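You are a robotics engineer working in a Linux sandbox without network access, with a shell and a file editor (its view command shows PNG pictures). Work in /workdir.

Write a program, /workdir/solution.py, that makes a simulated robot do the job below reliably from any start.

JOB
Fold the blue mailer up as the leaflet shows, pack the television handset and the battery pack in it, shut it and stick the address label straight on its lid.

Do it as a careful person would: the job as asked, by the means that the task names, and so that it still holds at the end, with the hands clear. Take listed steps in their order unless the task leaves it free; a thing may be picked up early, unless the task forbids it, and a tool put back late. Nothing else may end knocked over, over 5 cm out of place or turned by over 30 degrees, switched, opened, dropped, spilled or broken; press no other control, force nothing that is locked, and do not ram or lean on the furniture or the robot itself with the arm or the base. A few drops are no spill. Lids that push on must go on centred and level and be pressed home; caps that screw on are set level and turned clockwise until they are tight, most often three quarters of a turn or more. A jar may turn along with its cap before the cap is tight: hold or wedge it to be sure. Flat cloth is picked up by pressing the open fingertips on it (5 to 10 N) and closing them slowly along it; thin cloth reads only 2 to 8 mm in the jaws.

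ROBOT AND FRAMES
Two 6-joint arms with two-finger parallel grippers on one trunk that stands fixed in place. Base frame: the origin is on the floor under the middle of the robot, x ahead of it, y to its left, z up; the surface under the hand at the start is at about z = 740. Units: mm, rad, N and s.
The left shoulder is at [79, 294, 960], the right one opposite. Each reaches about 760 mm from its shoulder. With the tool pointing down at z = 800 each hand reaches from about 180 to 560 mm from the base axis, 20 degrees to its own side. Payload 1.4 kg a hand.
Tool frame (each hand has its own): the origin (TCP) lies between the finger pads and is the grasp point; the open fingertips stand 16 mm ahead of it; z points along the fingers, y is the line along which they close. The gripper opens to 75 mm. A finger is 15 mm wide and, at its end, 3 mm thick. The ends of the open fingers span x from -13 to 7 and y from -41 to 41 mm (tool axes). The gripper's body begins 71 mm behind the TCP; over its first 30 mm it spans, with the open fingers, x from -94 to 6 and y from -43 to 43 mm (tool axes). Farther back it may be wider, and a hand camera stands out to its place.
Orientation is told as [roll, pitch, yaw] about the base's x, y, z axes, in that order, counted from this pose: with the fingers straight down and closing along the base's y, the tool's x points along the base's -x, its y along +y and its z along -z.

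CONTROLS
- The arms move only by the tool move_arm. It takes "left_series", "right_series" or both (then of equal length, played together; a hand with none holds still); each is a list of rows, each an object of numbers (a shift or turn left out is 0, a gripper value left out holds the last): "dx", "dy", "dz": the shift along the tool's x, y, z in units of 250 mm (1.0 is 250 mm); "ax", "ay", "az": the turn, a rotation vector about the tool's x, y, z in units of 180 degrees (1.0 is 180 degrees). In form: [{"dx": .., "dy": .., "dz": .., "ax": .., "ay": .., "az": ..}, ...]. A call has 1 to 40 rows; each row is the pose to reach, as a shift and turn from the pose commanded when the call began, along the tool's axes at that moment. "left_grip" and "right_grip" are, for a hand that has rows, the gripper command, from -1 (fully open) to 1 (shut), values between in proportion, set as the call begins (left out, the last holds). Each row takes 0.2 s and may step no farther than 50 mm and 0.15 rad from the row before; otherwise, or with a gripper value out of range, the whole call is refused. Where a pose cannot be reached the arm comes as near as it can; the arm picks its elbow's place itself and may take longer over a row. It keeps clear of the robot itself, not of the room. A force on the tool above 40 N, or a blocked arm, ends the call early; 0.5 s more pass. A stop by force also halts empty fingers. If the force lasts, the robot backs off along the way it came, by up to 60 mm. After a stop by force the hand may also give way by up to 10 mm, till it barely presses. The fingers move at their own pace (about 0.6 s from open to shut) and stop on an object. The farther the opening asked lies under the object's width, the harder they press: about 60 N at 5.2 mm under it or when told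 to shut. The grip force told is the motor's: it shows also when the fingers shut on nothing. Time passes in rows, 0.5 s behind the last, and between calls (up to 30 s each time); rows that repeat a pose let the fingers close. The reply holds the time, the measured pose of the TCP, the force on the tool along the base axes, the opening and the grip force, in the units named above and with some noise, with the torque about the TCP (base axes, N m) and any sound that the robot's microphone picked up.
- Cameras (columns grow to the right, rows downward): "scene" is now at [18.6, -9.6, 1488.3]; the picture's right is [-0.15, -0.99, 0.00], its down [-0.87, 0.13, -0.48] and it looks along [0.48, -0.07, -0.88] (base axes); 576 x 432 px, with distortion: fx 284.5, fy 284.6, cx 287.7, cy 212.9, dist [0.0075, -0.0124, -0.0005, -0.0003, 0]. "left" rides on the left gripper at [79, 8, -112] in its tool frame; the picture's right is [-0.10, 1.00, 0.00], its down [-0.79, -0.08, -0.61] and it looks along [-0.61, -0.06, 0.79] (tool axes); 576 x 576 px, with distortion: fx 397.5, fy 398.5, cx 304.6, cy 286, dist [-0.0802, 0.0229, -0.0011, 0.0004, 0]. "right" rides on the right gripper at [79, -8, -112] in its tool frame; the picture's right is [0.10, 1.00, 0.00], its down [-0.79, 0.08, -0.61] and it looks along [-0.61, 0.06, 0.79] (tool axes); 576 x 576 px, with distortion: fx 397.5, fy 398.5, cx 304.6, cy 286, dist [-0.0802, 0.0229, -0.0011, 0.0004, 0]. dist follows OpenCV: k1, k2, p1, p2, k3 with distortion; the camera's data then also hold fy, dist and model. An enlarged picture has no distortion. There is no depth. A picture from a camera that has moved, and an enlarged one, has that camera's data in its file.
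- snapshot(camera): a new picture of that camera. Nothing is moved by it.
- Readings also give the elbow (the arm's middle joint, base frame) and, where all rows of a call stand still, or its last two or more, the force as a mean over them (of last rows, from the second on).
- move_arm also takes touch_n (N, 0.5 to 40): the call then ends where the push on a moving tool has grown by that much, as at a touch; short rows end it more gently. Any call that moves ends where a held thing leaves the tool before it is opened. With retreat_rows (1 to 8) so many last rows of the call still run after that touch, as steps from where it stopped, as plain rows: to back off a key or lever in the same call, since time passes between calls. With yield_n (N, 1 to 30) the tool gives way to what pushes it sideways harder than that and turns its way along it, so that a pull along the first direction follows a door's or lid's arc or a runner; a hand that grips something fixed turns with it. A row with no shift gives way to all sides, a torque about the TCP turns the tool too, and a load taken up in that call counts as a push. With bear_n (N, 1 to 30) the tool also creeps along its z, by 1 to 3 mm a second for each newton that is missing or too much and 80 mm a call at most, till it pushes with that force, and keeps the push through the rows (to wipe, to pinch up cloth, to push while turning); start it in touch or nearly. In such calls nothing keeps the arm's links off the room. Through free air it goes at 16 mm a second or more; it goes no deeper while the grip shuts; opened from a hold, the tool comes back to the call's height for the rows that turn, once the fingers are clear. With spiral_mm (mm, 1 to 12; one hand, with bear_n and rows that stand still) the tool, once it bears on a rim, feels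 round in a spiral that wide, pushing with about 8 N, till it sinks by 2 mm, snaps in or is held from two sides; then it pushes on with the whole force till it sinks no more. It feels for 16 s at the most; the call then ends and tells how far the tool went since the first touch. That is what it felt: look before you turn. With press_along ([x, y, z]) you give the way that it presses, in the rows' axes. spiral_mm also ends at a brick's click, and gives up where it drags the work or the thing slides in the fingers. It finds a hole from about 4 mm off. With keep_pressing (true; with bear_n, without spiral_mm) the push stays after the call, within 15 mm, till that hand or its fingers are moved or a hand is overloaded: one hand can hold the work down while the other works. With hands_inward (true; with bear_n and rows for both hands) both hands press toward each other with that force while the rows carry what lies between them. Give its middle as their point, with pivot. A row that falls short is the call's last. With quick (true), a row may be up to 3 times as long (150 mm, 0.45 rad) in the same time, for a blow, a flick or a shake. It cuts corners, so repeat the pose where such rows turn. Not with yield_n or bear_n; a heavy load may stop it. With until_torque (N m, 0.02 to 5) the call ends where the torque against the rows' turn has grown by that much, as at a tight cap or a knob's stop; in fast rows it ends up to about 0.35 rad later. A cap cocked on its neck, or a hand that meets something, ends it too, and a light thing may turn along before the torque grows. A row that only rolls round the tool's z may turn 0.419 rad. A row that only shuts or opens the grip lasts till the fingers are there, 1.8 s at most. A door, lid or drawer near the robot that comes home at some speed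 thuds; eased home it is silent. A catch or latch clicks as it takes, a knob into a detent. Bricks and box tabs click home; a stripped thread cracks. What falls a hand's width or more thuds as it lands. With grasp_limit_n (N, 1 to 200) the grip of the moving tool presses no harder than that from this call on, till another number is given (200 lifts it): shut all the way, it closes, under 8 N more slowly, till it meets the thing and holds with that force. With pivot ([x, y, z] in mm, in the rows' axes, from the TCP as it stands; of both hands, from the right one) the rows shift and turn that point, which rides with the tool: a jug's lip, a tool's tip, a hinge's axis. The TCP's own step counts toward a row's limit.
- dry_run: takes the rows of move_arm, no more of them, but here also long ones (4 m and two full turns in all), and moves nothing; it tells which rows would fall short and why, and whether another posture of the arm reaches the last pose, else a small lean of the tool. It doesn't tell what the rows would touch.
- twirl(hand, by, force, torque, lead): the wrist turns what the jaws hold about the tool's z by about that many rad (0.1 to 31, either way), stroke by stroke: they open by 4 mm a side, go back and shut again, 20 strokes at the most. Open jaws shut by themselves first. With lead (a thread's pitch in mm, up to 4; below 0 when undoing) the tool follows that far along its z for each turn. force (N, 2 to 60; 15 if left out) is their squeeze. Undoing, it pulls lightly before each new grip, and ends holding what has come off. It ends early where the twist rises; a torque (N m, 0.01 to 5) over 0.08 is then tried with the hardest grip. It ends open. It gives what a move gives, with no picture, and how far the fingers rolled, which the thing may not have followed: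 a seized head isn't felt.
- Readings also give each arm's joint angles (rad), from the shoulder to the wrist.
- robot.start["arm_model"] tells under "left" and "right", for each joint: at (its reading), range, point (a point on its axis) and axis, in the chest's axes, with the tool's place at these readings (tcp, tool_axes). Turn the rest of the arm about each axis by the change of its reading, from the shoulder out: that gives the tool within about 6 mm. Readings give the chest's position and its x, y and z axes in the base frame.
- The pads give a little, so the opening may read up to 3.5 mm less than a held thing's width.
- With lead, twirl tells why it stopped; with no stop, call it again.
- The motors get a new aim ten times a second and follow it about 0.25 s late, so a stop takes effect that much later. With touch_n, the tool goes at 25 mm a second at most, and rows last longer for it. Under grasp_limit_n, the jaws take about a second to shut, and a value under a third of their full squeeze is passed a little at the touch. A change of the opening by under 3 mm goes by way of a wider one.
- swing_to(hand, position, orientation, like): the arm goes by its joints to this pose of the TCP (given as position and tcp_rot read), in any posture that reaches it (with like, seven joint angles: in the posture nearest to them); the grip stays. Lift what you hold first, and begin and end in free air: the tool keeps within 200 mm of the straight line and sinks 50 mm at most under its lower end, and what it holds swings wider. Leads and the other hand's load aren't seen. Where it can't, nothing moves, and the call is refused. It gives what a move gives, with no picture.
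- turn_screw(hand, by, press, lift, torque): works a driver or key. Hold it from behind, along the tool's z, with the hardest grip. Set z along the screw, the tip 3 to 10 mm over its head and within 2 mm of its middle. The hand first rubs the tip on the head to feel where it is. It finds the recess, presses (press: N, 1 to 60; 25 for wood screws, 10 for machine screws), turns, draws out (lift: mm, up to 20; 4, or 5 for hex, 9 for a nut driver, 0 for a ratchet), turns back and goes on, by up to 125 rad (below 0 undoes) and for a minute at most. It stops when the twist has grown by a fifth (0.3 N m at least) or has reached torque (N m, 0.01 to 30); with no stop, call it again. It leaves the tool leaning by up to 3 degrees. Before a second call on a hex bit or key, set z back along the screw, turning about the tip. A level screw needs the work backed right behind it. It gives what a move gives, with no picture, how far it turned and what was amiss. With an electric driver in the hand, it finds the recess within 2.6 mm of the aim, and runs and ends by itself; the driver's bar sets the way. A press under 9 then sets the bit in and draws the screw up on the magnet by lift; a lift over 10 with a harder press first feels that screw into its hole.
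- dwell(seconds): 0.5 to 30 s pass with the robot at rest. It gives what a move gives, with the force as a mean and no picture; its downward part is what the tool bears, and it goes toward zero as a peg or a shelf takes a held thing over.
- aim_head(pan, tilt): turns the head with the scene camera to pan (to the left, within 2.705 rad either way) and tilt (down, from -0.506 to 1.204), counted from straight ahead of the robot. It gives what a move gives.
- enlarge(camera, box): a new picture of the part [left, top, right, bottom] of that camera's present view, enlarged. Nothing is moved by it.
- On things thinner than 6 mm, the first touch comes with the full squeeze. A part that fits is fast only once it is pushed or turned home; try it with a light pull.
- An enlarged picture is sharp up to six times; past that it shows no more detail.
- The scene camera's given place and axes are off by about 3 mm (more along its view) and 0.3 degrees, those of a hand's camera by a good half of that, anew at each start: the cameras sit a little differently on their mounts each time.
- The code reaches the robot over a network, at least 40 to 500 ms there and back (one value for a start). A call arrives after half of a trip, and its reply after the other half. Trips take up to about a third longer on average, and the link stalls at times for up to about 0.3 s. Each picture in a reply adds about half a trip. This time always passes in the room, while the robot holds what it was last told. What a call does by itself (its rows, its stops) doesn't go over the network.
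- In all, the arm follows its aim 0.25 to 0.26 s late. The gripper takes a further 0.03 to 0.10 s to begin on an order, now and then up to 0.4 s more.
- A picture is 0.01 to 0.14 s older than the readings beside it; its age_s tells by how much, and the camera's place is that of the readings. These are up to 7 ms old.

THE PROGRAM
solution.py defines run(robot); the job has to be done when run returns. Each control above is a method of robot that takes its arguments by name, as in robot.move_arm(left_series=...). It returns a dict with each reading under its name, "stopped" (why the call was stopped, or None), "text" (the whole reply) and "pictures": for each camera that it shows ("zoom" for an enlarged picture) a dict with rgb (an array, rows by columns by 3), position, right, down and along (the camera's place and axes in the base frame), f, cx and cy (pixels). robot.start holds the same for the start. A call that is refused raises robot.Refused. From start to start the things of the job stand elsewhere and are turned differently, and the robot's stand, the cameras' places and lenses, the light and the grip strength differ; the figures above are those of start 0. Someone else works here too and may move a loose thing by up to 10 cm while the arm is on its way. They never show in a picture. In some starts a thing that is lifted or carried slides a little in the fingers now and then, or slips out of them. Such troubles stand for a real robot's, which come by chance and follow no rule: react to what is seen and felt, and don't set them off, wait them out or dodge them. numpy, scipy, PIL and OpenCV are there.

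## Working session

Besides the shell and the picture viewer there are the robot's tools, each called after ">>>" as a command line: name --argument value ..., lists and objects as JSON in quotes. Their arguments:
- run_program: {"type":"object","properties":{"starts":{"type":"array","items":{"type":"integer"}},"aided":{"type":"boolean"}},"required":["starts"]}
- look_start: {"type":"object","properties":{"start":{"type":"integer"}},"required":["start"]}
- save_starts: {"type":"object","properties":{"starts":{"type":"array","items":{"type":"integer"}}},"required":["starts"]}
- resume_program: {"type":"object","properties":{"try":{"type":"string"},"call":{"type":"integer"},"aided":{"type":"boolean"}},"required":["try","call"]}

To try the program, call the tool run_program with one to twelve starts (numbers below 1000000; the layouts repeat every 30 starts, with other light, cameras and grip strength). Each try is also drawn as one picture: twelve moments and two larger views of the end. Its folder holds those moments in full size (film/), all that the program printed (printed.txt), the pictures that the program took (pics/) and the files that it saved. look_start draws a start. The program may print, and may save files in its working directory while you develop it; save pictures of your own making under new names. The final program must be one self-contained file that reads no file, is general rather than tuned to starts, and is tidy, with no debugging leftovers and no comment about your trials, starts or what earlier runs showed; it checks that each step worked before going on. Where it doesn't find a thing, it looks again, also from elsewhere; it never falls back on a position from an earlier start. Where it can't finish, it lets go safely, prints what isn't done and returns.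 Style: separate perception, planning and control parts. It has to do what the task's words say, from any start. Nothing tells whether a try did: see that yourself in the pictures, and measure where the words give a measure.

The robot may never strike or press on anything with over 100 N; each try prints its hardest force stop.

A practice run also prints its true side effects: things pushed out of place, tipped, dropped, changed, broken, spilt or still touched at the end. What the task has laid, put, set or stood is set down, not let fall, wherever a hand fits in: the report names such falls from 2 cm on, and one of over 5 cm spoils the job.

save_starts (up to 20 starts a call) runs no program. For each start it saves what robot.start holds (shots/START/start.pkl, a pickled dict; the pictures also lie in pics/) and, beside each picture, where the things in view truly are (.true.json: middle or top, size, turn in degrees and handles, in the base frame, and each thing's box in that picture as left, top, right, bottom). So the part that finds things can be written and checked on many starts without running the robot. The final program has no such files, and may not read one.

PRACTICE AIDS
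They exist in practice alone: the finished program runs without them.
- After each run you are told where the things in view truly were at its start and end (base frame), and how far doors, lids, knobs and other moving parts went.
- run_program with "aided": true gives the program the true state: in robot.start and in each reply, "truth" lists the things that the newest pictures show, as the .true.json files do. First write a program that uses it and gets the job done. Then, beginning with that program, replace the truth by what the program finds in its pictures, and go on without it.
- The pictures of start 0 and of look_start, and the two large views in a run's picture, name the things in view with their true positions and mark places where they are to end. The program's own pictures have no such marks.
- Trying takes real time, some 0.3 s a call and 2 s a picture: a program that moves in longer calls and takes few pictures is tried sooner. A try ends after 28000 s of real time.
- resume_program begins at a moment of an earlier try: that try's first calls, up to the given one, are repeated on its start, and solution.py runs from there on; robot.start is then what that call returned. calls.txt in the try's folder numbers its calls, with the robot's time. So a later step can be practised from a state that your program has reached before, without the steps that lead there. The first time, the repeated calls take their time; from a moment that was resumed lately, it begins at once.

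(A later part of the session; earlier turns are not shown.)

View /workdir/pics/s.png

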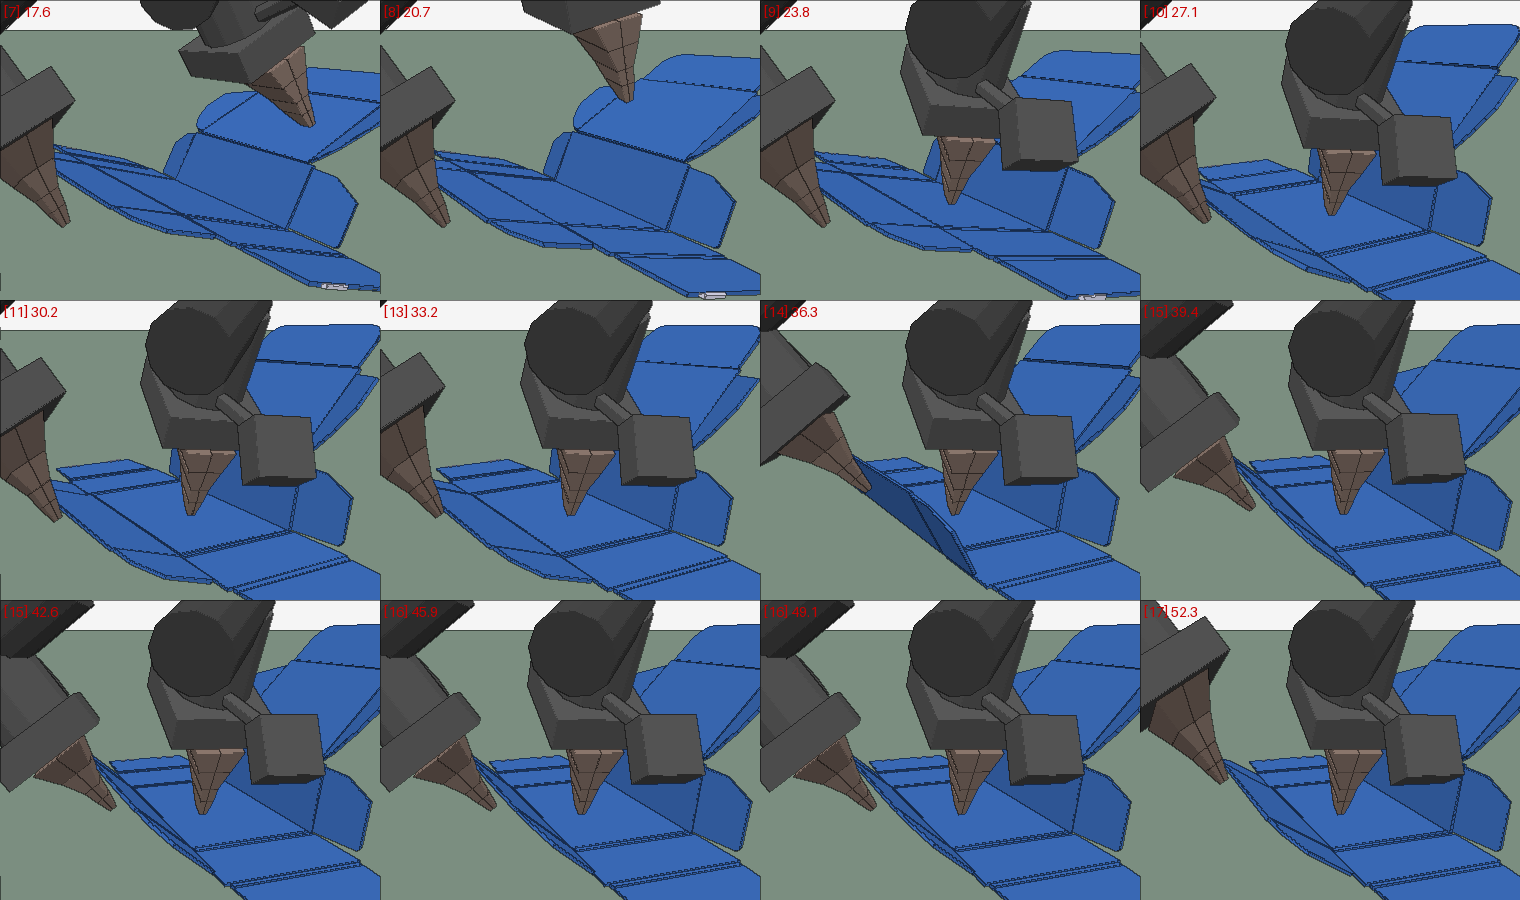

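```bash
cd /workdir && wc -l src/*.py dev/*.py && cat src/a_geometry.py src/c_planning.py
```

```text
   199 src/a_geometry.py
   263 src/b_perception.py
   137 src/b_things.py
   274 src/c_planning.py
   233 src/d_control.py
   134 src/e_job.py
   197 src/f_walls.py
    12 dev/a1.py
    39 dev/a2.py
    29 dev/a3.py
    20 dev/a4.py
    13 dev/a5.py
    15 dev/aided.py
    25 dev/blank.py
     8 dev/build.py
    56 dev/clear.py
    92 dev/ctl.py
   111 dev/dev.py
    19 dev/e1.py
    44 dev/e10.py
    32 dev/e11.py
    23 dev/e12.py
    17 dev/e2.py
    20 dev/e3.py
    26 dev/e4.py
    27 dev/e5.py
    25 dev/e6.py
    24 dev/e7.py
    22 dev/e8.py
    23 dev/e9.py
    23 dev/fit_hull.py
    50 dev/fit_hull2.py
    51 dev/h.py
    25 dev/kin.py
    88 dev/lib.py
    23 dev/oracle.py
    11 dev/r1.py
    12 dev/r2.py
    15 dev/r3.py
    25 dev/r4.py
     9 dev/r5.py
    15 dev/sheet.py
   169 dev/sim.py
     8 dev/sub.py
    19 dev/util.py
     6 dev/zs.py
  2708 total
"""Fold the blue mailer, pack the handset and the battery pack, shut it and label it.

Lengths are in mm, forces in N and angles in degrees unless a name says otherwise.
The mailer's frame has u along its long side (to the right when the lid points away
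from the robot), v toward the lid and w up from the table.
"""
import re
from collections import namedtuple
from copy import copy
from dataclasses import dataclass, field, replace

import cv2
import numpy as np
from scipy import ndimage, sparse
from scipy.optimize import least_squares
from scipy.sparse.csgraph import dijkstra
from scipy.spatial.transform import Rotation


class Setback(Exception):
    """A step did not work; it may be tried again."""


# ======================================================================================
# Geometry: frames, the mailer's panels and the arms
# ======================================================================================

TABLE = 740.0
CARD = 2.2
LEFT, RIGHT = -1, 1
SIDES = (RIGHT, LEFT)
HAND_NAME = {LEFT: "left", RIGHT: "right"}
U, V, UP = np.eye(3)
TOOL_DOWN = np.diag([-1.0, 1.0, -1.0])


def vec(*values):
    return np.array(values, float)


def unit(v):
    return v / np.linalg.norm(v, axis=-1, keepdims=True)


def rotation(rotvec):
    """Rotation matrix of a rotation vector in rad."""
    angle = np.sqrt(np.dot(rotvec, rotvec))
    if angle < 1e-12:
        return np.eye(3)
    x, y, z = np.asarray(rotvec) / angle
    cross = np.array([[0, -z, y], [z, 0, -x], [-y, x, 0]])
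    return np.eye(3) + np.sin(angle) * cross + (1 - np.cos(angle)) * cross @ cross


def rotvec(matrix):
    return Rotation.from_matrix(matrix).as_rotvec()


def turn(axis, degrees):
    return rotation(np.radians(degrees) * axis)


def cos(degrees):
    return np.cos(np.radians(degrees))


def sin(degrees):
    return np.sin(np.radians(degrees))


def wrap(degrees, period=360.0):
    return (degrees + period / 2) % period - period / 2


@dataclass
class Place:
    """Where a thing lies on the table."""
    x: float
    y: float
    yaw: float

    @property
    def axes(self):
        return turn(UP, self.yaw)

    @property
    def origin(self):
        return vec(self.x, self.y, TABLE)

    def world(self, points):
        return np.asarray(points, float) @ self.axes.T + self.origin

    def local(self, points):
        return (points - self.origin) @ self.axes

    def distance(self, other):
        return np.hypot(self.x - other.x, self.y - other.y)


Panel = namedtuple("Panel", "parent hinge axis outline")


def _panels():
    """The blank's panels, parents first, with their outlines as it lies flat."""
    panels = {}

    def add(name, parent, hinge, axis, outline):
        flat = np.array([(u, v, CARD / 2) for u, v in outline], float)
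        if np.cross(flat, np.roll(flat, -1, 0))[:, 2].sum() < 0:
            flat = flat[::-1]
        panels[name] = Panel(parent, vec(*hinge, CARD / 2), axis, flat)

    def across(half):
        return half + [(-u, v) for u, v in half[::-1]]

    def along(side, half):
        return [(side * u, v) for u, v in half + [(u, -v) for u, v in half[::-1]]]

    add("base", None, (0, 0), U, across([(98.3, -54), (98.3, 54)]))
    add("front", "base", (0, -54), -U, across([(95, -54), (95, -114.5), (10.3, -114.5)]))
    add("back", "base", (0, 54), U, across([(95, 54), (95, 115.2)]))
    add("lid", "back", (0, 115.2), U, across([(87, 115.2), (87, 220)]))
    corner = [(62 + 20 * cos(a), 253.3 + 20 * sin(a)) for a in (0, 30, 60, 90)]
    add("flap", "lid", (0, 220), U, across([(82, 220)] + corner))
    ear = [(95, 56.8), (141.5, 56.8), (144.2, 59.5), (144.2, 97), (119.5, 110.5), (95, 112.3)]
    wing = [(87, 117.3), (97, 119.5), (107, 124.5), (117, 133), (126, 143.5), (133, 153.5),
            (138.5, 163), (138.5, 194), (87, 211.5)]
    for s in SIDES:
        add(("front ear", s), "front", (95 * s, 0), -s * V, [(s * u, -v) for u, v in ear])
        add(("back ear", s), "back", (95 * s, 0), -s * V, [(s * u, v) for u, v in ear])
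        add(("wing", s), "lid", (87 * s, 0), -s * V, [(s * u, v) for u, v in wing])
        add(("outer", s), "base", (98.3 * s, 0), -s * V, along(s, [(98.3, 55), (159.3, 55)]))
        add(("top", s), ("outer", s), (159.3 * s, 0), -s * V, along(s, [(159.3, 52), (166, 51.6)]))
        add(("inner", s), ("top", s), (166 * s, 0), -s * V, along(s, [(166, 51.6), (224.5, 48.3)]))
    return panels


PANELS = _panels()


def panel_frames(angles):
    """For each panel the rotation and shift that take its flat points to the folded ones."""
    frames = {"base": (np.eye(3), np.zeros(3))}
    for name, panel in PANELS.items():
        if panel.parent is not None:
            axes, shift = frames[panel.parent]
            fold = turn(panel.axis, angles.get(name, 0.0))
            frames[name] = axes @ fold, shift + axes @ (panel.hinge - fold @ panel.hinge)
    return frames


def folded(angles, name, point):
    """Where a point (u, v, w) of the flat blank, on the given panel, is after folding."""
    axes, shift = panel_frames(angles)[name]
    return axes @ np.asarray(point, float) + shift


class Arm:
    """Kinematics of one arm's six moving joints (rad), from the robot's own model."""
    MOVING = [0, 1, 3, 4, 5, 6]

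    def __init__(self, model, chest):
        self.home = np.array(model["at"])[self.MOVING]
        self.low, self.high = np.array(model["range"])[self.MOVING].T
        self.points = np.array(model["point"])[self.MOVING] + chest
        self.axes = unit(np.array(model["axis"])[self.MOVING])
        self.tcp = np.array(model["tcp"]) + chest
        self.tool = Rotation.from_matrix(np.array(model["tool_axes"]).T).as_matrix()

    def chain(self, q):
        """The TCP, the tool's axes, and a point on each joint's axis with that axis."""
        total, shift, points, axes = np.eye(3), np.zeros(3), [], []
        for point, axis, angle in zip(self.points, self.axes, q - self.home):
            points.append(total @ point + shift)
            axes.append(total @ axis)
            step = rotation(axis * angle)
            shift = shift + total @ (point - step @ point)
            total = total @ step
        return total @ self.tcp + shift, total @ self.tool, np.array(points), np.array(axes)

    def pose(self, q):
        return self.chain(q)[:2]

    def jacobian(self, q, at):
        tcp, tool, points, axes = self.chain(q)
        return np.vstack([np.cross(axes, tcp + tool @ at - points).T, axes.T])

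    def solve(self, tcp, tool, q):
        """The joint angles near q that reach a pose, and what is left of the error."""
        weights = vec(1, 1, 1, 200, 200, 200)
        for _ in range(40):
            now, now_tool, points, axes = self.chain(q)
            error = np.r_[tcp - now, rotvec(tool @ now_tool.T)] * weights
            if np.abs(error).max() < 0.03:
                break
            jacobian = np.vstack([np.cross(axes, now - points).T, axes.T]) * weights[:, None]
            step = np.linalg.solve(jacobian.T @ jacobian + 25 * np.eye(6), jacobian.T @ error)
            q = np.clip(q + step * min(1, 0.5 / np.abs(step).max()), self.low, self.high)
        return q, np.abs(error).max()


# ======================================================================================
# Planning: where the fingers go to fold, pack and label
# ======================================================================================

TIP = vec(1, 0, 16)         # the end of the shut fingers in the tool's frame
OPEN = 75.0
CREASE_GIVES = 15.0         # the angle from which a fresh crease keeps some of its fold
FRONT_EDGE = vec(-26, -114.5)
FLAT_PLACE = Place(300, 70, -90)    # where the flat blank is clear of the trunk and the leaflet
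WORK_PLACE = Place(415, 70, -90)    # where the mailer is folded once its lid is off the table
WALL_STOP = 139.0           # how far a wall folds before its ears meet the card


@dataclass
class Way:
    """A pose of the tool, told by where its point `at` is, and the push it exerts there."""
    point: np.ndarray
    axes: np.ndarray
    force: np.ndarray = field(default_factory=lambda: np.zeros(3))
    at: np.ndarray = field(default_factory=TIP.copy)
    rows: int = 1

    @property
    def tcp(self):
        return self.point - self.axes @ self.at

    def moved(self, shift=0.0, force=(0, 0, 0), rows=1):
        return Way(self.point + shift, self.axes, vec(*force), self.at, rows)

    def toward(self, other, share):
        point = self.tcp + self.axes @ other.at
        return Way(point + (other.point - point) * share,
                   self.axes @ rotation(rotvec(self.axes.T @ other.axes) * share),
                   self.force + (other.force - self.force) * share, other.at)


def tool(camera, lean=0.0, toward=None):
    """Tool axes with the camera on the given side and the fingers leaning `toward`."""
    camera = unit(camera)
    axes = np.column_stack([camera, np.cross(-UP, camera), -UP])
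    return turn(unit(np.cross(-UP, camera if toward is None else toward)), lean) @ axes


def leading(axes, direction):
    """The point of the shut fingers' end that is foremost in a direction."""
    x, y, _ = direction @ axes
    return TIP + vec(7 * np.tanh(6 * x), 3 * np.tanh(6 * y), 0)


def crease_length(name):
    panel = PANELS[name]
    on_hinge = np.abs((panel.outline - panel.hinge) @ np.cross(panel.axis, UP)) < 0.5
    return np.ptp(panel.outline[on_hinge] @ panel.axis)


def lever_of(name, point):
    """How far a point (u, v) of a panel is from the panel's crease."""
    panel = PANELS[name]
    return abs((vec(*point, 0) - panel.hinge) @ np.cross(panel.axis, UP))


def rest_after(angle):
    """The angle to which a crease springs back after a brief fold."""
    return 0.55 * (angle - CREASE_GIVES)


def crease_moment(name, angle, rest):
    """What a crease pushes back with (N mm): a spring up to its farthest fold, then it gives."""
    farthest = CREASE_GIVES + max(rest / 0.55, rest)
    share = np.clip((angle - rest) / (farthest - rest), 0, 1)
    return crease_length(name) * share * (1.3 + 0.0105 * max(angle, farthest))


@dataclass
class Mailer:
    place: Place
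    angles: dict

    def way(self, point, axes, force=(0, 0, 0), at=TIP, rows=1):
        """A way given in the mailer's frame."""
        frame = self.place.axes
        return Way(self.place.world(point), frame @ axes, frame @ vec(*force), vec(*at), rows)

    def bent(self, changes):
        return Mailer(self.place, {**self.angles, **changes})

    def slope(self, name, edge):
        """How far a panel's free edge has risen from the table, as an angle."""
        rise = folded(self.angles, name, (*edge, 0))[2] / lever_of(name, edge)
        return np.degrees(np.arcsin(np.clip(rise, 0, 1)))

    def push(self, name, point, angle, axes, load=1.0, clear=0.0, at=None):
        """The fingers on the outside of a panel (`clear` mm off it), folding it to an angle."""
        frame, shift = panel_frames({**self.angles, name: angle})[name]
        flat = vec(*point, -clear)
        force = load * crease_moment(name, angle, self.angles[name]) / lever_of(name, point)
        normal = frame @ UP
        return self.way(frame @ flat + shift, axes, normal * force,
                        leading(axes, normal) if at is None else at)

    def push_edge(self, name, edge, angle, axes, thrust, overlap=0.0, gap=0.0, load=1.0):
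        """A finger's back on a panel's free edge, thrusting it toward its crease as it rises.

        The finger reaches `overlap` mm past the edge; once the panel leans away from the finger,
        it is the tip that pushes, on the panel's face.
        """
        frame = panel_frames({**self.angles, name: angle})[name][0]
        flat_inward = np.cross(PANELS[name].axis, UP)
        inward, normal = frame @ flat_inward, frame @ UP
        ahead = np.sign(flat_inward @ axes[:, 1])
        tip = leading(axes, flat_inward) + vec(0, ahead * gap / 2, 0)
        shaft = unit(vec(0, ahead * 0.19, -1))
        if normal @ axes @ shaft < 0:
            return self.push(name, edge + flat_inward[:2] * overlap, angle, axes, load, at=tip)
        way = self.push(name, edge, angle, axes, load, at=tip + shaft * overlap)
        thrust *= min(normal @ axes @ shaft * 2, 1)
        return way.moved(force=way.force + self.place.axes @ inward * thrust)


def heading(degrees):
    return vec(cos(degrees), sin(degrees), 0)


def between(first, last, step=14.0):
    """Even steps after the first value, up to the last."""
    return np.linspace(first, last, int(np.ceil(abs(last - first) / step)) + 1)[1:]


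def prying(mailer, name, edge, slope, axes, thrust, overlap=0.0):
    """A finger that raises a panel by its edge; an inner wall bends at two creases alike."""
    if name[0] == "inner":
        slope /= 2
        mailer = mailer.bent({("top", name[1]): slope})
    return mailer.push_edge(name, edge, slope, axes, thrust, overlap)


def holding(mailer, side, u=35.0):
    """A hand that holds the base down, leaning in from its own side."""
    return mailer.way((u * side, 0, CARD), tool(side * U, 33, -side * U))


def on_wing(mailer, wall, lid=0.0, load=1.0):
    """The right fingers shut on the right wing, holding the back wall and the lid at two angles."""
    wing = np.interp(wall, (0, 70), (48, 20))
    frame, shift = panel_frames({"back": wall, "lid": lid, ("wing", RIGHT): wing})["wing", RIGHT]
    axes = frame @ turn(UP, 8) @ tool(-V, 90, -U)
    tip = frame @ vec(109, 176, CARD / 2) + shift
    moment = crease_moment("back", wall, mailer.angles["back"]) + 1
    force = (moment + 0.7 * crease_moment("lid", -lid, -mailer.angles["lid"])) / 61
    line = folded({"back": wall}, "back", (tip[0], 54 + moment / force, CARD / 2))
    return mailer.way(line, axes, force * load * turn(U, wall) @ UP, TIP + (line - tip) @ axes)


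def tipping(mailer, angle):
    """The right fingers on the lid, tipping the blank back about its back crease."""
    point = folded(mailer.angles, "lid", (35, 165, CARD))
    return mailer.way(V * 54 + turn(U, -angle) @ (point - V * 54), tool(U, 30, V))


def at_front_wall(angle):
    """The axes of the left hand at the front wall: it leans outward, and over as the wall folds."""
    share = np.interp(angle, (55, 110), (0, 1))
    return turn(U, 29 + 10 * share) @ turn(V, -22) @ tool(heading(184 - 18 * share))


def behind_front_wall(mailer, angle, load=1.0, overlap=15.0):
    """The left fingers behind the front wall, dragging it down as it folds."""
    way = mailer.push_edge("front", FRONT_EDGE, angle, at_front_wall(angle), 5 * load, overlap, load=load)
    return way.moved(force=way.force - UP * load * np.interp(angle, (55, 85, 139), (0, 3, 2)))


def behind_ear(mailer, side, angle, load=1.0, clear=0.0):
    """The fingers under the lid's wing, pushing a back ear forward."""
    return mailer.push(("back ear", side), (side * 129, 78), angle, tool(-V, 58, -side * U), load, clear)


def on_ear(mailer, wall, side, angle):
    """The fingers shut on an ear from above, holding it at an angle and its wall near upright."""
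    back, lean, upright = (1, 32, 88) if wall == "back" else (-1, 0, 85)
    stand = np.interp(angle, (20, 100), (mailer.angles[wall], upright))
    frame, shift = panel_frames({wall: stand, (wall + " ear", side): angle})[wall + " ear", side]
    camera, ahead = side * back * U, -back * V
    axes = turn(UP, -side * back * lean) @ np.column_stack([camera, np.cross(ahead, camera), ahead])
    return mailer.way(frame @ vec(side * (127 - 2 * back), back * 83, CARD / 2) + shift, frame @ axes)


ROLL = ((6, 27), (25, 27), (50, 27), (72, 31), (88, 36), (92, 46), (92, 56), (92, 66), (92, 76))


def rolling(mailer, side, outer, inner, gap):
    """The leading one of the open fingers on the inner wall, as a side wall is rolled over."""
    state = mailer.bent({("outer", side): outer, ("top", side): inner})
    return state.push_edge(("inner", side), vec(side * 224.5, -5), inner, tool(-V, 4, V), 2, 17, gap)


def route(start, goal, hindrance, low, cell):
    """Places through which the flat blank slides to a goal over the least hindrance."""
    radius, yaws = int(310 / cell), goal.yaw + np.arange(0, 360, 10.0)
    padded = np.pad(hindrance.astype(np.float32), radius)
    x, y = (low[i] + cell * np.arange(hindrance.shape[i]) for i in range(2))
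    rows, columns = (x > 245) & (x < 485), (y > -205) & (y < 155)
    toll = 1 + np.array([cv2.matchTemplate(padded, cv2.dilate(
        blank_mask(yaw, cell, radius), np.ones((3, 3))).astype(np.float32), cv2.TM_CCORR
    )[rows][:, columns] for yaw in yaws]).clip(0)
    nodes = np.stack(np.meshgrid(yaws, x[rows], y[columns], indexing="ij"), -1).reshape(-1, 3)
    index = np.arange(toll.size).reshape(toll.shape)
    graph = sparse.csr_matrix((toll.size, toll.size))
    for step in list(np.ndindex(3, 3, 3))[:13]:
        step = np.array(step) - 1
        a, b = (grid[:, 1:-1, 1:-1].ravel() for grid in (index, np.roll(index, step, (0, 1, 2))))
        cost = np.linalg.norm(step * (2.5, 1, 1)) * (toll.ravel()[a] + toll.ravel()[b])
        graph += sparse.csr_matrix((cost, (a, b)), graph.shape)
    inner = index[:, 1:-1, 1:-1].ravel()
    first, last = (inner[(np.abs(wrap(nodes[inner, 0] - p.yaw))
                          + np.abs(nodes[inner, 1:] - (p.x, p.y)).sum(1)).argmin()]
                   for p in (start, goal))
    toward, path = dijkstra(graph, False, last, True)[1], [first]
    while path[-1] != last:
        path.append(toward[path[-1]])
    places = [start] + [Place(*nodes[i, [1, 2, 0]]) for i in path[2:-1:2]] + [goal]
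    turns = np.unwrap([place.yaw for place in places], period=360)
    return [replace(place, yaw=yaw) for place, yaw in zip(places, turns)]


def dragging(side, spot):
    """The axes of a hand that presses on a spot: it leans away from the other and from afar."""
    far = np.interp(spot[0], (270, 450), (-0.3, 1))
    return tool(-side * V, 16 + 8 * max(far, 0), unit(side * V + far * U))


def drag_points(path):
    """Two points of the blank that stay side by side and within reach along a path."""
    middle = Place(max(p.x for p in path), path[0].y, (path[0].yaw + path[-1].yaw) / 2)
    nearer = np.clip(middle.x - 420, 0, 35)
    inside = cv2.erode(blank_mask(0, 1.0, 300), np.ones((27, 27)))
    points = {}
    for side in SIDES:
        trials = [middle.axes.T @ vec(-nearer, -y * side, CARD) for y in range(135, 60, -5)]
        points[side] = next((p for p in trials if inside[int(p[0]) + 300, int(p[1]) + 300]),
                            trials[-1])
    return points


def viewing(point, target):
    """A way at a point from which the hand's camera has the target in view."""
    away = (point - target) * (1, 1, 0) - vec(90, 0, 0)
    pitch = np.degrees(np.arctan2(np.linalg.norm(away), point[2] - target[2] + 128))
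    return Way(point, tool(away, np.clip(pitch - 38, 0, 25), -unit(away)))


def first_stations(place):
    """Pairs of poses from which both hands see the blank, wherever it lies."""
    return [{side: viewing(vec(x, -y * side, TABLE + height), place.world(V * 60))
             for side in SIDES} for x, y, height in ((390, 230, 130), (300, 130, 120), (250, 240, 190))]


def working_stations():
    """Pairs of poses like those of the folding, from which the hands see the blank."""
    mailer = Mailer(replace(WORK_PLACE, x=WORK_PLACE.x - 50), {})

    def poses(side):
        out = side * U
        return [mailer.way((150 * side, 0, 110), tool(out - 0.2 * V, 10, -out)),
                mailer.way((130 * side, -20, 120), tool(-0.8 * out - 0.6 * V, 35)),
                mailer.way((100 * side, -60, 110), tool(-V, 40, -out)),
                mailer.way((110 * side, -90, 120), tool(0.5 * out - V, 20, V - 0.5 * out))]
    return [dict(zip(SIDES, pair)) for pair in zip(*map(poses, SIDES))]


def watching(mailer, side):
    """A pose beside the mailer from which the hand's camera sees all of it."""
    return mailer.way((230 * side, -40, 130), tool(-V, 50, -side * U))
```

```bash
cd /workdir && cat src/d_control.py src/e_job.py
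```

```text
# ======================================================================================
# Control: the two hands
# ======================================================================================

STIFFNESS = vec(80, 80, 80, 10, 10, 10) * 1000      # of the joints, N mm / rad
FRICTION = vec(350, 1050, 950, 70, 70, 70)          # of the joints, N mm
MOST_BEND = vec(142, 0.43)                          # mm, rad: beyond it an arm counts as blocked

TRUNK = vec(153, 851)                               # front and top of the trunk's plate
HULL = np.array([(87, 0, -122, 32), (0, 0, 0, 26), (0, 0, -40, 45), (-44, 0, -110, 50),
                 (-44, 0, -166, 50)] + [(x, y, -80, 29) for x in (-81, -5) for y in (-50, 50)])

Row = namedtuple("Row", "tcp axes goal drift way")


def apart(a, b):
    """Distance and angle (rad) between two poses."""
    return np.linalg.norm(a.tcp - b.tcp), np.linalg.norm(rotvec(a.axes.T @ b.axes))


def blend(a, b, share):
    """A row part of the way from one row to the next."""
    twist = rotvec(a.axes.T @ b.axes)
    return b._replace(tcp=a.tcp + (b.tcp - a.tcp) * share, axes=a.axes @ rotation(twist * share))


def trunk_gap(tcp, axes):
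    """The room between the trunk and balls that enclose the hand."""
    out = (tcp + HULL[:, :3] @ axes.T)[:, ::2] - TRUNK
    return (np.linalg.norm(out.clip(0), axis=1) + out.max(1).clip(None, 0) - HULL[:, 3]).min()


class Hand:
    """One arm: what it reads, how far off that reading is, and what it was last told."""

    def __init__(self, side, start):
        self.side, self.name = side, HAND_NAME[side]
        self.arm = Arm(start["arm_model"][self.name], vec(*start["chest position"]))
        self.offset = np.zeros(6)
        self.sag = np.zeros(6)
        self.astray = False
        self.read(start)
        self.resync()

    def read(self, reply):
        self.read_tcp = vec(*reply[self.name + "_position"])
        self.read_axes = (Rotation.from_euler("xyz", reply[self.name + "_tcp_rot"]).as_matrix()
                          @ TOOL_DOWN)
        joints = vec(*reply[self.name + "_joint angles"])[Arm.MOVING]
        self.joints = self.arm.solve(self.read_tcp, self.read_axes, joints)[0]
        self.force = vec(*reply[self.name + "_wrist_force"])
        self.gap = reply[self.name + "_finger_gap"]

    def pose(self):
        return self.arm.pose(self.joints + self.offset)

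    def point(self, at=TIP):
        tcp, axes = self.pose()
        return tcp + axes @ at

    @property
    def way(self):
        return self.told.way

    def resistance(self):
        """The share of the intended push that is met, judged by how far the arm is deflected."""
        at = self.way.at
        aim = self.told.tcp + self.told.axes @ at
        tcp, axes = self.arm.pose(self.told.goal + self.sag)
        intended, actual = aim - tcp - axes @ at, aim - self.read_tcp - self.read_axes @ at
        return actual @ intended / (intended @ intended)

    def resync(self):
        """After a stop the arm's aim is where it stands."""
        way = Way(self.point(), self.pose()[1])
        self.told = Row(self.read_tcp, self.read_axes, self.joints, np.zeros(6), way)

    def fall_short(self, rows, short):
        """A call ended between two rows: the arm's aim is known only roughly."""
        share = np.clip(1 - short / max(apart(*rows)[0], 0.1), 0, 1)
        self.told, self.astray = blend(*rows, share), True

    def recalibrate(self, offset):
        self.offset = offset
        tcp, axes = self.arm.pose(self.told.goal + offset)
        self.told = self.told._replace(way=Way(tcp + axes @ TIP, axes))

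    def learn_sag(self):
        self.sag = np.clip(self.sag + 0.6 * (self.told.goal - self.joints), -0.03, 0.03)

    def plan(self, ways):
        """Commands that make the soft joints follow the ways and push as they say."""
        goal, drift, rows = self.told.goal, self.told.drift, []
        low, high = self.arm.low + 0.02, self.arm.high - 0.02
        for way in ways:
            true, error = self.arm.solve(way.tcp, way.axes, goal + self.offset)
            if error > 6:
                raise Setback(f"the {self.name} hand does not reach {way.point.round()}")
            drift = np.clip(drift + (true - self.offset - goal) / 0.004, -1, 1)
            goal = true - self.offset
            jacobian = self.arm.jacobian(true, way.at)
            bend = jacobian[:3].T @ way.force / STIFFNESS
            strain = np.linalg.norm((jacobian @ bend).reshape(2, 3), axis=1) / MOST_BEND
            command = goal + self.sag + bend / max(*strain, 1) + FRICTION * drift / STIFFNESS
            rows.append(Row(*self.arm.pose(np.clip(command, low, high)), goal, drift, way))
        return rows

    def series(self, rows):
        tcp, axes = self.told.tcp, self.told.axes
        steps = [np.r_[axes.T @ (row.tcp - tcp) / 250, rotvec(axes.T @ row.axes) / np.pi]
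                 for row in rows]
        return [dict(zip(("dx", "dy", "dz", "ax", "ay", "az"), step.tolist())) for step in steps]


class Body:
    """Moves both hands along ways given in the base frame."""

    def __init__(self, robot):
        self.robot = robot
        self.hands = {side: Hand(side, robot.start) for side in SIDES}
        self.sounds = ""

    def call(self, name, **arguments):
        reply = getattr(self.robot, name)(**arguments)
        if "left_position" in reply:
            for hand in self.hands.values():
                hand.read(reply)
            self.sounds += reply["text"]
        trace(self, name, reply)  # DEV
        return reply

    def wait(self, seconds):
        self.call("dwell", seconds=seconds)

    def go(self, ways, gaps=None, step=30.0, free=False, **options):
        """Play the ways of one or both hands together; `free` says that they end in free air."""
        gaps = gaps or {}
        ways = {**{side: [self.hands[side].way] for side in gaps}, **ways}
        rows = self._rows(self._interpolated(ways, step))
        check_rows(self, rows)  # DEV
        grips = {HAND_NAME[side] + "_grip": 1 - 2 * gap / OPEN for side, gap in gaps.items()}
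        for first in range(0, len(next(iter(rows.values()))), 40):
            part = {side: rows[side][first:first + 40] for side in rows}
            series = {HAND_NAME[s] + "_series": self.hands[s].series(part[s]) for s in part}
            before = {side: self.hands[side].told for side in part}
            reply = self.call("move_arm", **series, **grips, **options)
            for side in part:
                self.hands[side].told = part[side][-1]
            if reply["stopped"]:
                for hand in self.hands.values():
                    hand.resync()
                raise Setback(f"the move was stopped: {reply['stopped']}")
            short = re.search(r"out of reach.*?\(row (\d+):.*?short by ([\d.]+) mm", reply["text"])
            if short:
                index = int(short[1]) - 1
                for side in part:
                    self.hands[side].fall_short(([before[side]] + part[side])[index:index + 2],
                                                float(short[2]))
                if first + index < len(rows[side]) - 3:
                    raise Setback("a hand could not follow its way")
        if free:
            for side in rows:
                self.settle(self.hands[side])

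    def settle(self, hand):
        """In free air: restore the arm's aim if a row fell short, else learn how it sags."""
        if hand.astray:
            angles = Rotation.from_matrix(hand.told.axes @ TOOL_DOWN).as_euler("xyz")
            try:
                self.call("swing_to", hand=hand.name, position=hand.told.tcp.tolist(),
                          orientation=angles.tolist(), like=np.insert(hand.joints, 2, 0).tolist())
            except self.robot.Refused as refusal:
                raise Setback(f"the {hand.name} hand does not reach its place") from refusal
            hand.astray = False
        else:
            hand.learn_sag()

    def _interpolated(self, ways, step):
        legs = max(map(len, ways.values()))
        tracks = {side: [self.hands[side].way] + track + track[-1:] * (legs - len(track))
                  for side, track in ways.items()}
        fine = {side: [] for side in ways}
        for leg in range(legs):
            pairs = {side: track[leg:leg + 2] for side, track in tracks.items()}
            count = 1
            for a, b in pairs.values():
                shift, angle = apart(a, b)
                count = max(count, b.rows if b is not a else 1, shift / step, angle / 0.12,
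                            np.linalg.norm(a.force - b.force) / 5)
            count = int(np.ceil(count))
            for side, (a, b) in pairs.items():
                fine[side] += [a.toward(b, (i + 1) / count) for i in range(count)]
        return fine

    def _rows(self, ways):
        plans = {side: self.hands[side].plan(track) for side, track in ways.items()}
        rows = {side: [self.hands[side].told] for side in plans}
        for targets in zip(*plans.values()):
            strides = [apart(rows[side][-1], row) for side, row in zip(plans, targets)]
            count = int(np.ceil(max(max(shift / 48, angle / 0.145, 1) for shift, angle in strides)))
            for side, row in zip(plans, targets):
                last = rows[side][-1]
                rows[side] += [blend(last, row, (i + 1) / count) for i in range(count)]
        return {side: track[1:] + track[-1:] for side, track in rows.items()}


class Eyes:
    """Takes pictures, with the cameras' poses corrected."""

    def __init__(self, body):
        self.body = body
        pictures = body.robot.start["pictures"]
        self.calibration = Calibration(body.hands, pictures)
        self.overview = Picture(pictures["scene"])

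    def scene(self, points=None):
        """The head's view, enlarged to the given points."""
        if points is None:
            data = self.body.call("snapshot", camera="scene")["pictures"]["scene"]
            self.overview = Picture(data)
        else:
            pixels, size = self.overview.project(points), self.overview.size
            low = np.clip(pixels.min(0) - 10, 0, size - 40)
            high = np.clip(pixels.max(0) + 10, low + 40, size)
            box = np.r_[low, high].round().astype(int).tolist()
            data = self.body.call("enlarge", camera="scene", box=box)["pictures"]["zoom"]
        return self.calibration.picture(Calibration.SCENE, data)

    def hand(self, side):
        name = HAND_NAME[side]
        return self.calibration.picture(side, self.body.call("snapshot", camera=name)["pictures"][name])


# ======================================================================================
# The job
# ======================================================================================

class Job:
    def __init__(self, robot):
        self.body = Body(robot)
        self.hands = self.body.hands
        self.go = self.body.go
        self.eyes = Eyes(self.body)
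        self.mailer = None

    # ---- moves that all steps share ----

    @staticmethod
    def parking(side):
        return Way(vec(250, -330 * side, 985), TOOL_DOWN)

    def park(self, sides=SIDES, gaps=None):
        self.go({side: [self.parking(side)] for side in sides}, gaps, step=45, free=True)

    def withdraw(self):
        """Take both hands to where their cameras see the whole mailer."""
        self.go({side: [watching(self.mailer, side)] for side in SIDES}, step=45, free=True)

    def overhead(self, side, way, height=110.0):
        """A way above another one, drawn in toward the shoulder to stay within reach."""
        rise = max(TABLE + height - way.point[2], 0)
        inward = unit((self.parking(side).point - way.point) * (1, 1, 0))
        return way.moved(UP * rise + inward * max(rise - 60, 0) * 0.6)

    def reach(self, ways, gaps=None):
        """Bring hands from above to ways that lie in free air."""
        tracks = {side: [self.overhead(side, way), self.overhead(side, way, 75), way]
                  for side, way in ways.items()}
        self.go(tracks, gaps, step=45, free=True)

    def bear(self, ways, force=None):
        """Set the fingers down softly from just above their ways and press."""
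        self.go({side: [way.moved(UP * 3, rows=2), way.moved(force=-UP * 2, rows=4),
                        way.moved(force=-UP * 4, rows=2), way.moved(force=-UP * force) if force else way]
                 for side, way in ways.items()})

    def lift_off(self, sides, height=50.0):
        """Take the load off the fingers where they stand, and raise them."""
        tracks = {}
        for side in sides:
            way = self.hands[side].way
            way = replace(way, point=self.hands[side].point(way.at))
            tracks[side] = [way.moved(force=UP * way.force[2] / 2), way.moved(UP * 4, rows=2),
                            way.moved(UP * height)]
        self.go(tracks)

    def crease(self, side):
        """Hold a fold, easing the push as the crease gives."""
        way = self.hands[side].way
        self.go({side: [way.moved(force=0.84 * way.force, rows=30)]})
        self.body.wait(6)

    def pry(self, side, name, edge, axes, holder, top):
        """Raise a flat panel by friction on its edge: a little at first, then with a better hold."""
        inward = self.mailer.place.axes @ np.cross(PANELS[name].axis, UP)
        thrust = 5 + 2 * crease_moment(name, CREASE_GIVES, 0) / lever_of(name, edge)
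        holder = holder.moved(force=-22 * UP)
        outside = prying(self.mailer, name, edge, 0, axes, 0).moved(-9 * inward - UP)
        self.reach({side: outside.moved(UP * 14), -side: holder.moved(UP * 14)},
                   dict.fromkeys(SIDES, 0))
        self.bear({-side: holder})
        self.mailer.angles[name] = 0.0
        for _ in range(7):
            rest = self.mailer.angles[name]
            angles = between(0, 29, 6) if rest == 0 else between(rest, top, 7)
            overlap = lever_of(name, edge) * sin(rest)
            ways = [replace(prying(self.mailer, name, edge, angle, axes,
                                   thrust * (0.7 if rest else 1), overlap), rows=2)
                    for angle in (rest, *angles)]
            self.bear({side: outside}, 4)
            held = self.stroke(side, ways, holder, inward)
            if held and rest:
                self.mailer.angles[name] = rest_after(top)
                return
            self.mailer.angles[name] = 6.0 * held
        raise Setback("an edge of the card keeps slipping off the finger")

    def stroke(self, side, ways, holder, inward):
        """Press a finger on an edge, take it up the ways and back; tell whether it kept hold."""
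        press = ways[0].force
        self.go({side: [ways[0].moved(force=press - 4 * UP, rows=9)],
                 -side: [holder.moved(force=holder.force - 0.65 * press)]})
        self.go({side: ways[:1] + ways})
        held = self.hands[side].resistance() > 0.5
        log("   stroke", round(self.hands[side].resistance(), 2))  # DEV
        self.go({side: [ways[-2].moved(-4 * inward), ways[len(ways) // 2].moved(-16 * inward + 3 * UP)],
                 -side: [holder]})
        return held

    def take_edge(self, side, way, gap=0.0):
        """Come from outside and below the edge to a way that pushes on it."""
        ahead = unit(way.force * (1, 1, 0))
        self.go({side: [way.moved(ahead * -14)]}, {side: gap}, free=True)
        self.go({side: [replace(way, rows=6)]})

    # ---- finding the blank and calibrating the hands ----

    def find_blank(self):
        """The flat blank's place and the picture that shows it."""
        coarse = match_blank(self.eyes.scene())
        if coarse is None:
            raise Setback("the flat blank is not in view")
        picture = self.eyes.scene(coarse.world(RIM_POINTS))
        place = fit_blank(picture, coarse)
        if place is None:
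            raise Setback("the blank's outline does not fit")
        self.mailer = Mailer(place, dict.fromkeys(PANELS, 0.0))
        DEV["place"] = place  # DEV
        return picture

    def calibrate(self, stations):
        pictures, place = [], self.mailer.place
        for ways in stations:
            self.go({side: [way] for side, way in ways.items()}, step=45, free=True)
            pictures += [(side, self.eyes.hand(side)) for side in ways]
        self.park()
        pictures.append((Calibration.SCENE, self.eyes.scene(place.world(RIM_POINTS))))
        after = fit_blank(pictures[-1][1], place)
        if after is None or after.distance(place) > 3 or abs(after.yaw - place.yaw) > 1:
            raise Setback("the blank was moved during the calibration")
        calibration = self.eyes.calibration
        counts = calibration.learn(after, pictures)
        self.mailer.place = Place(*calibration.places[-1])
        if min(counts[side] for side in SIDES) < 2:
            raise Setback("a hand's camera did not see enough of the blank")
```

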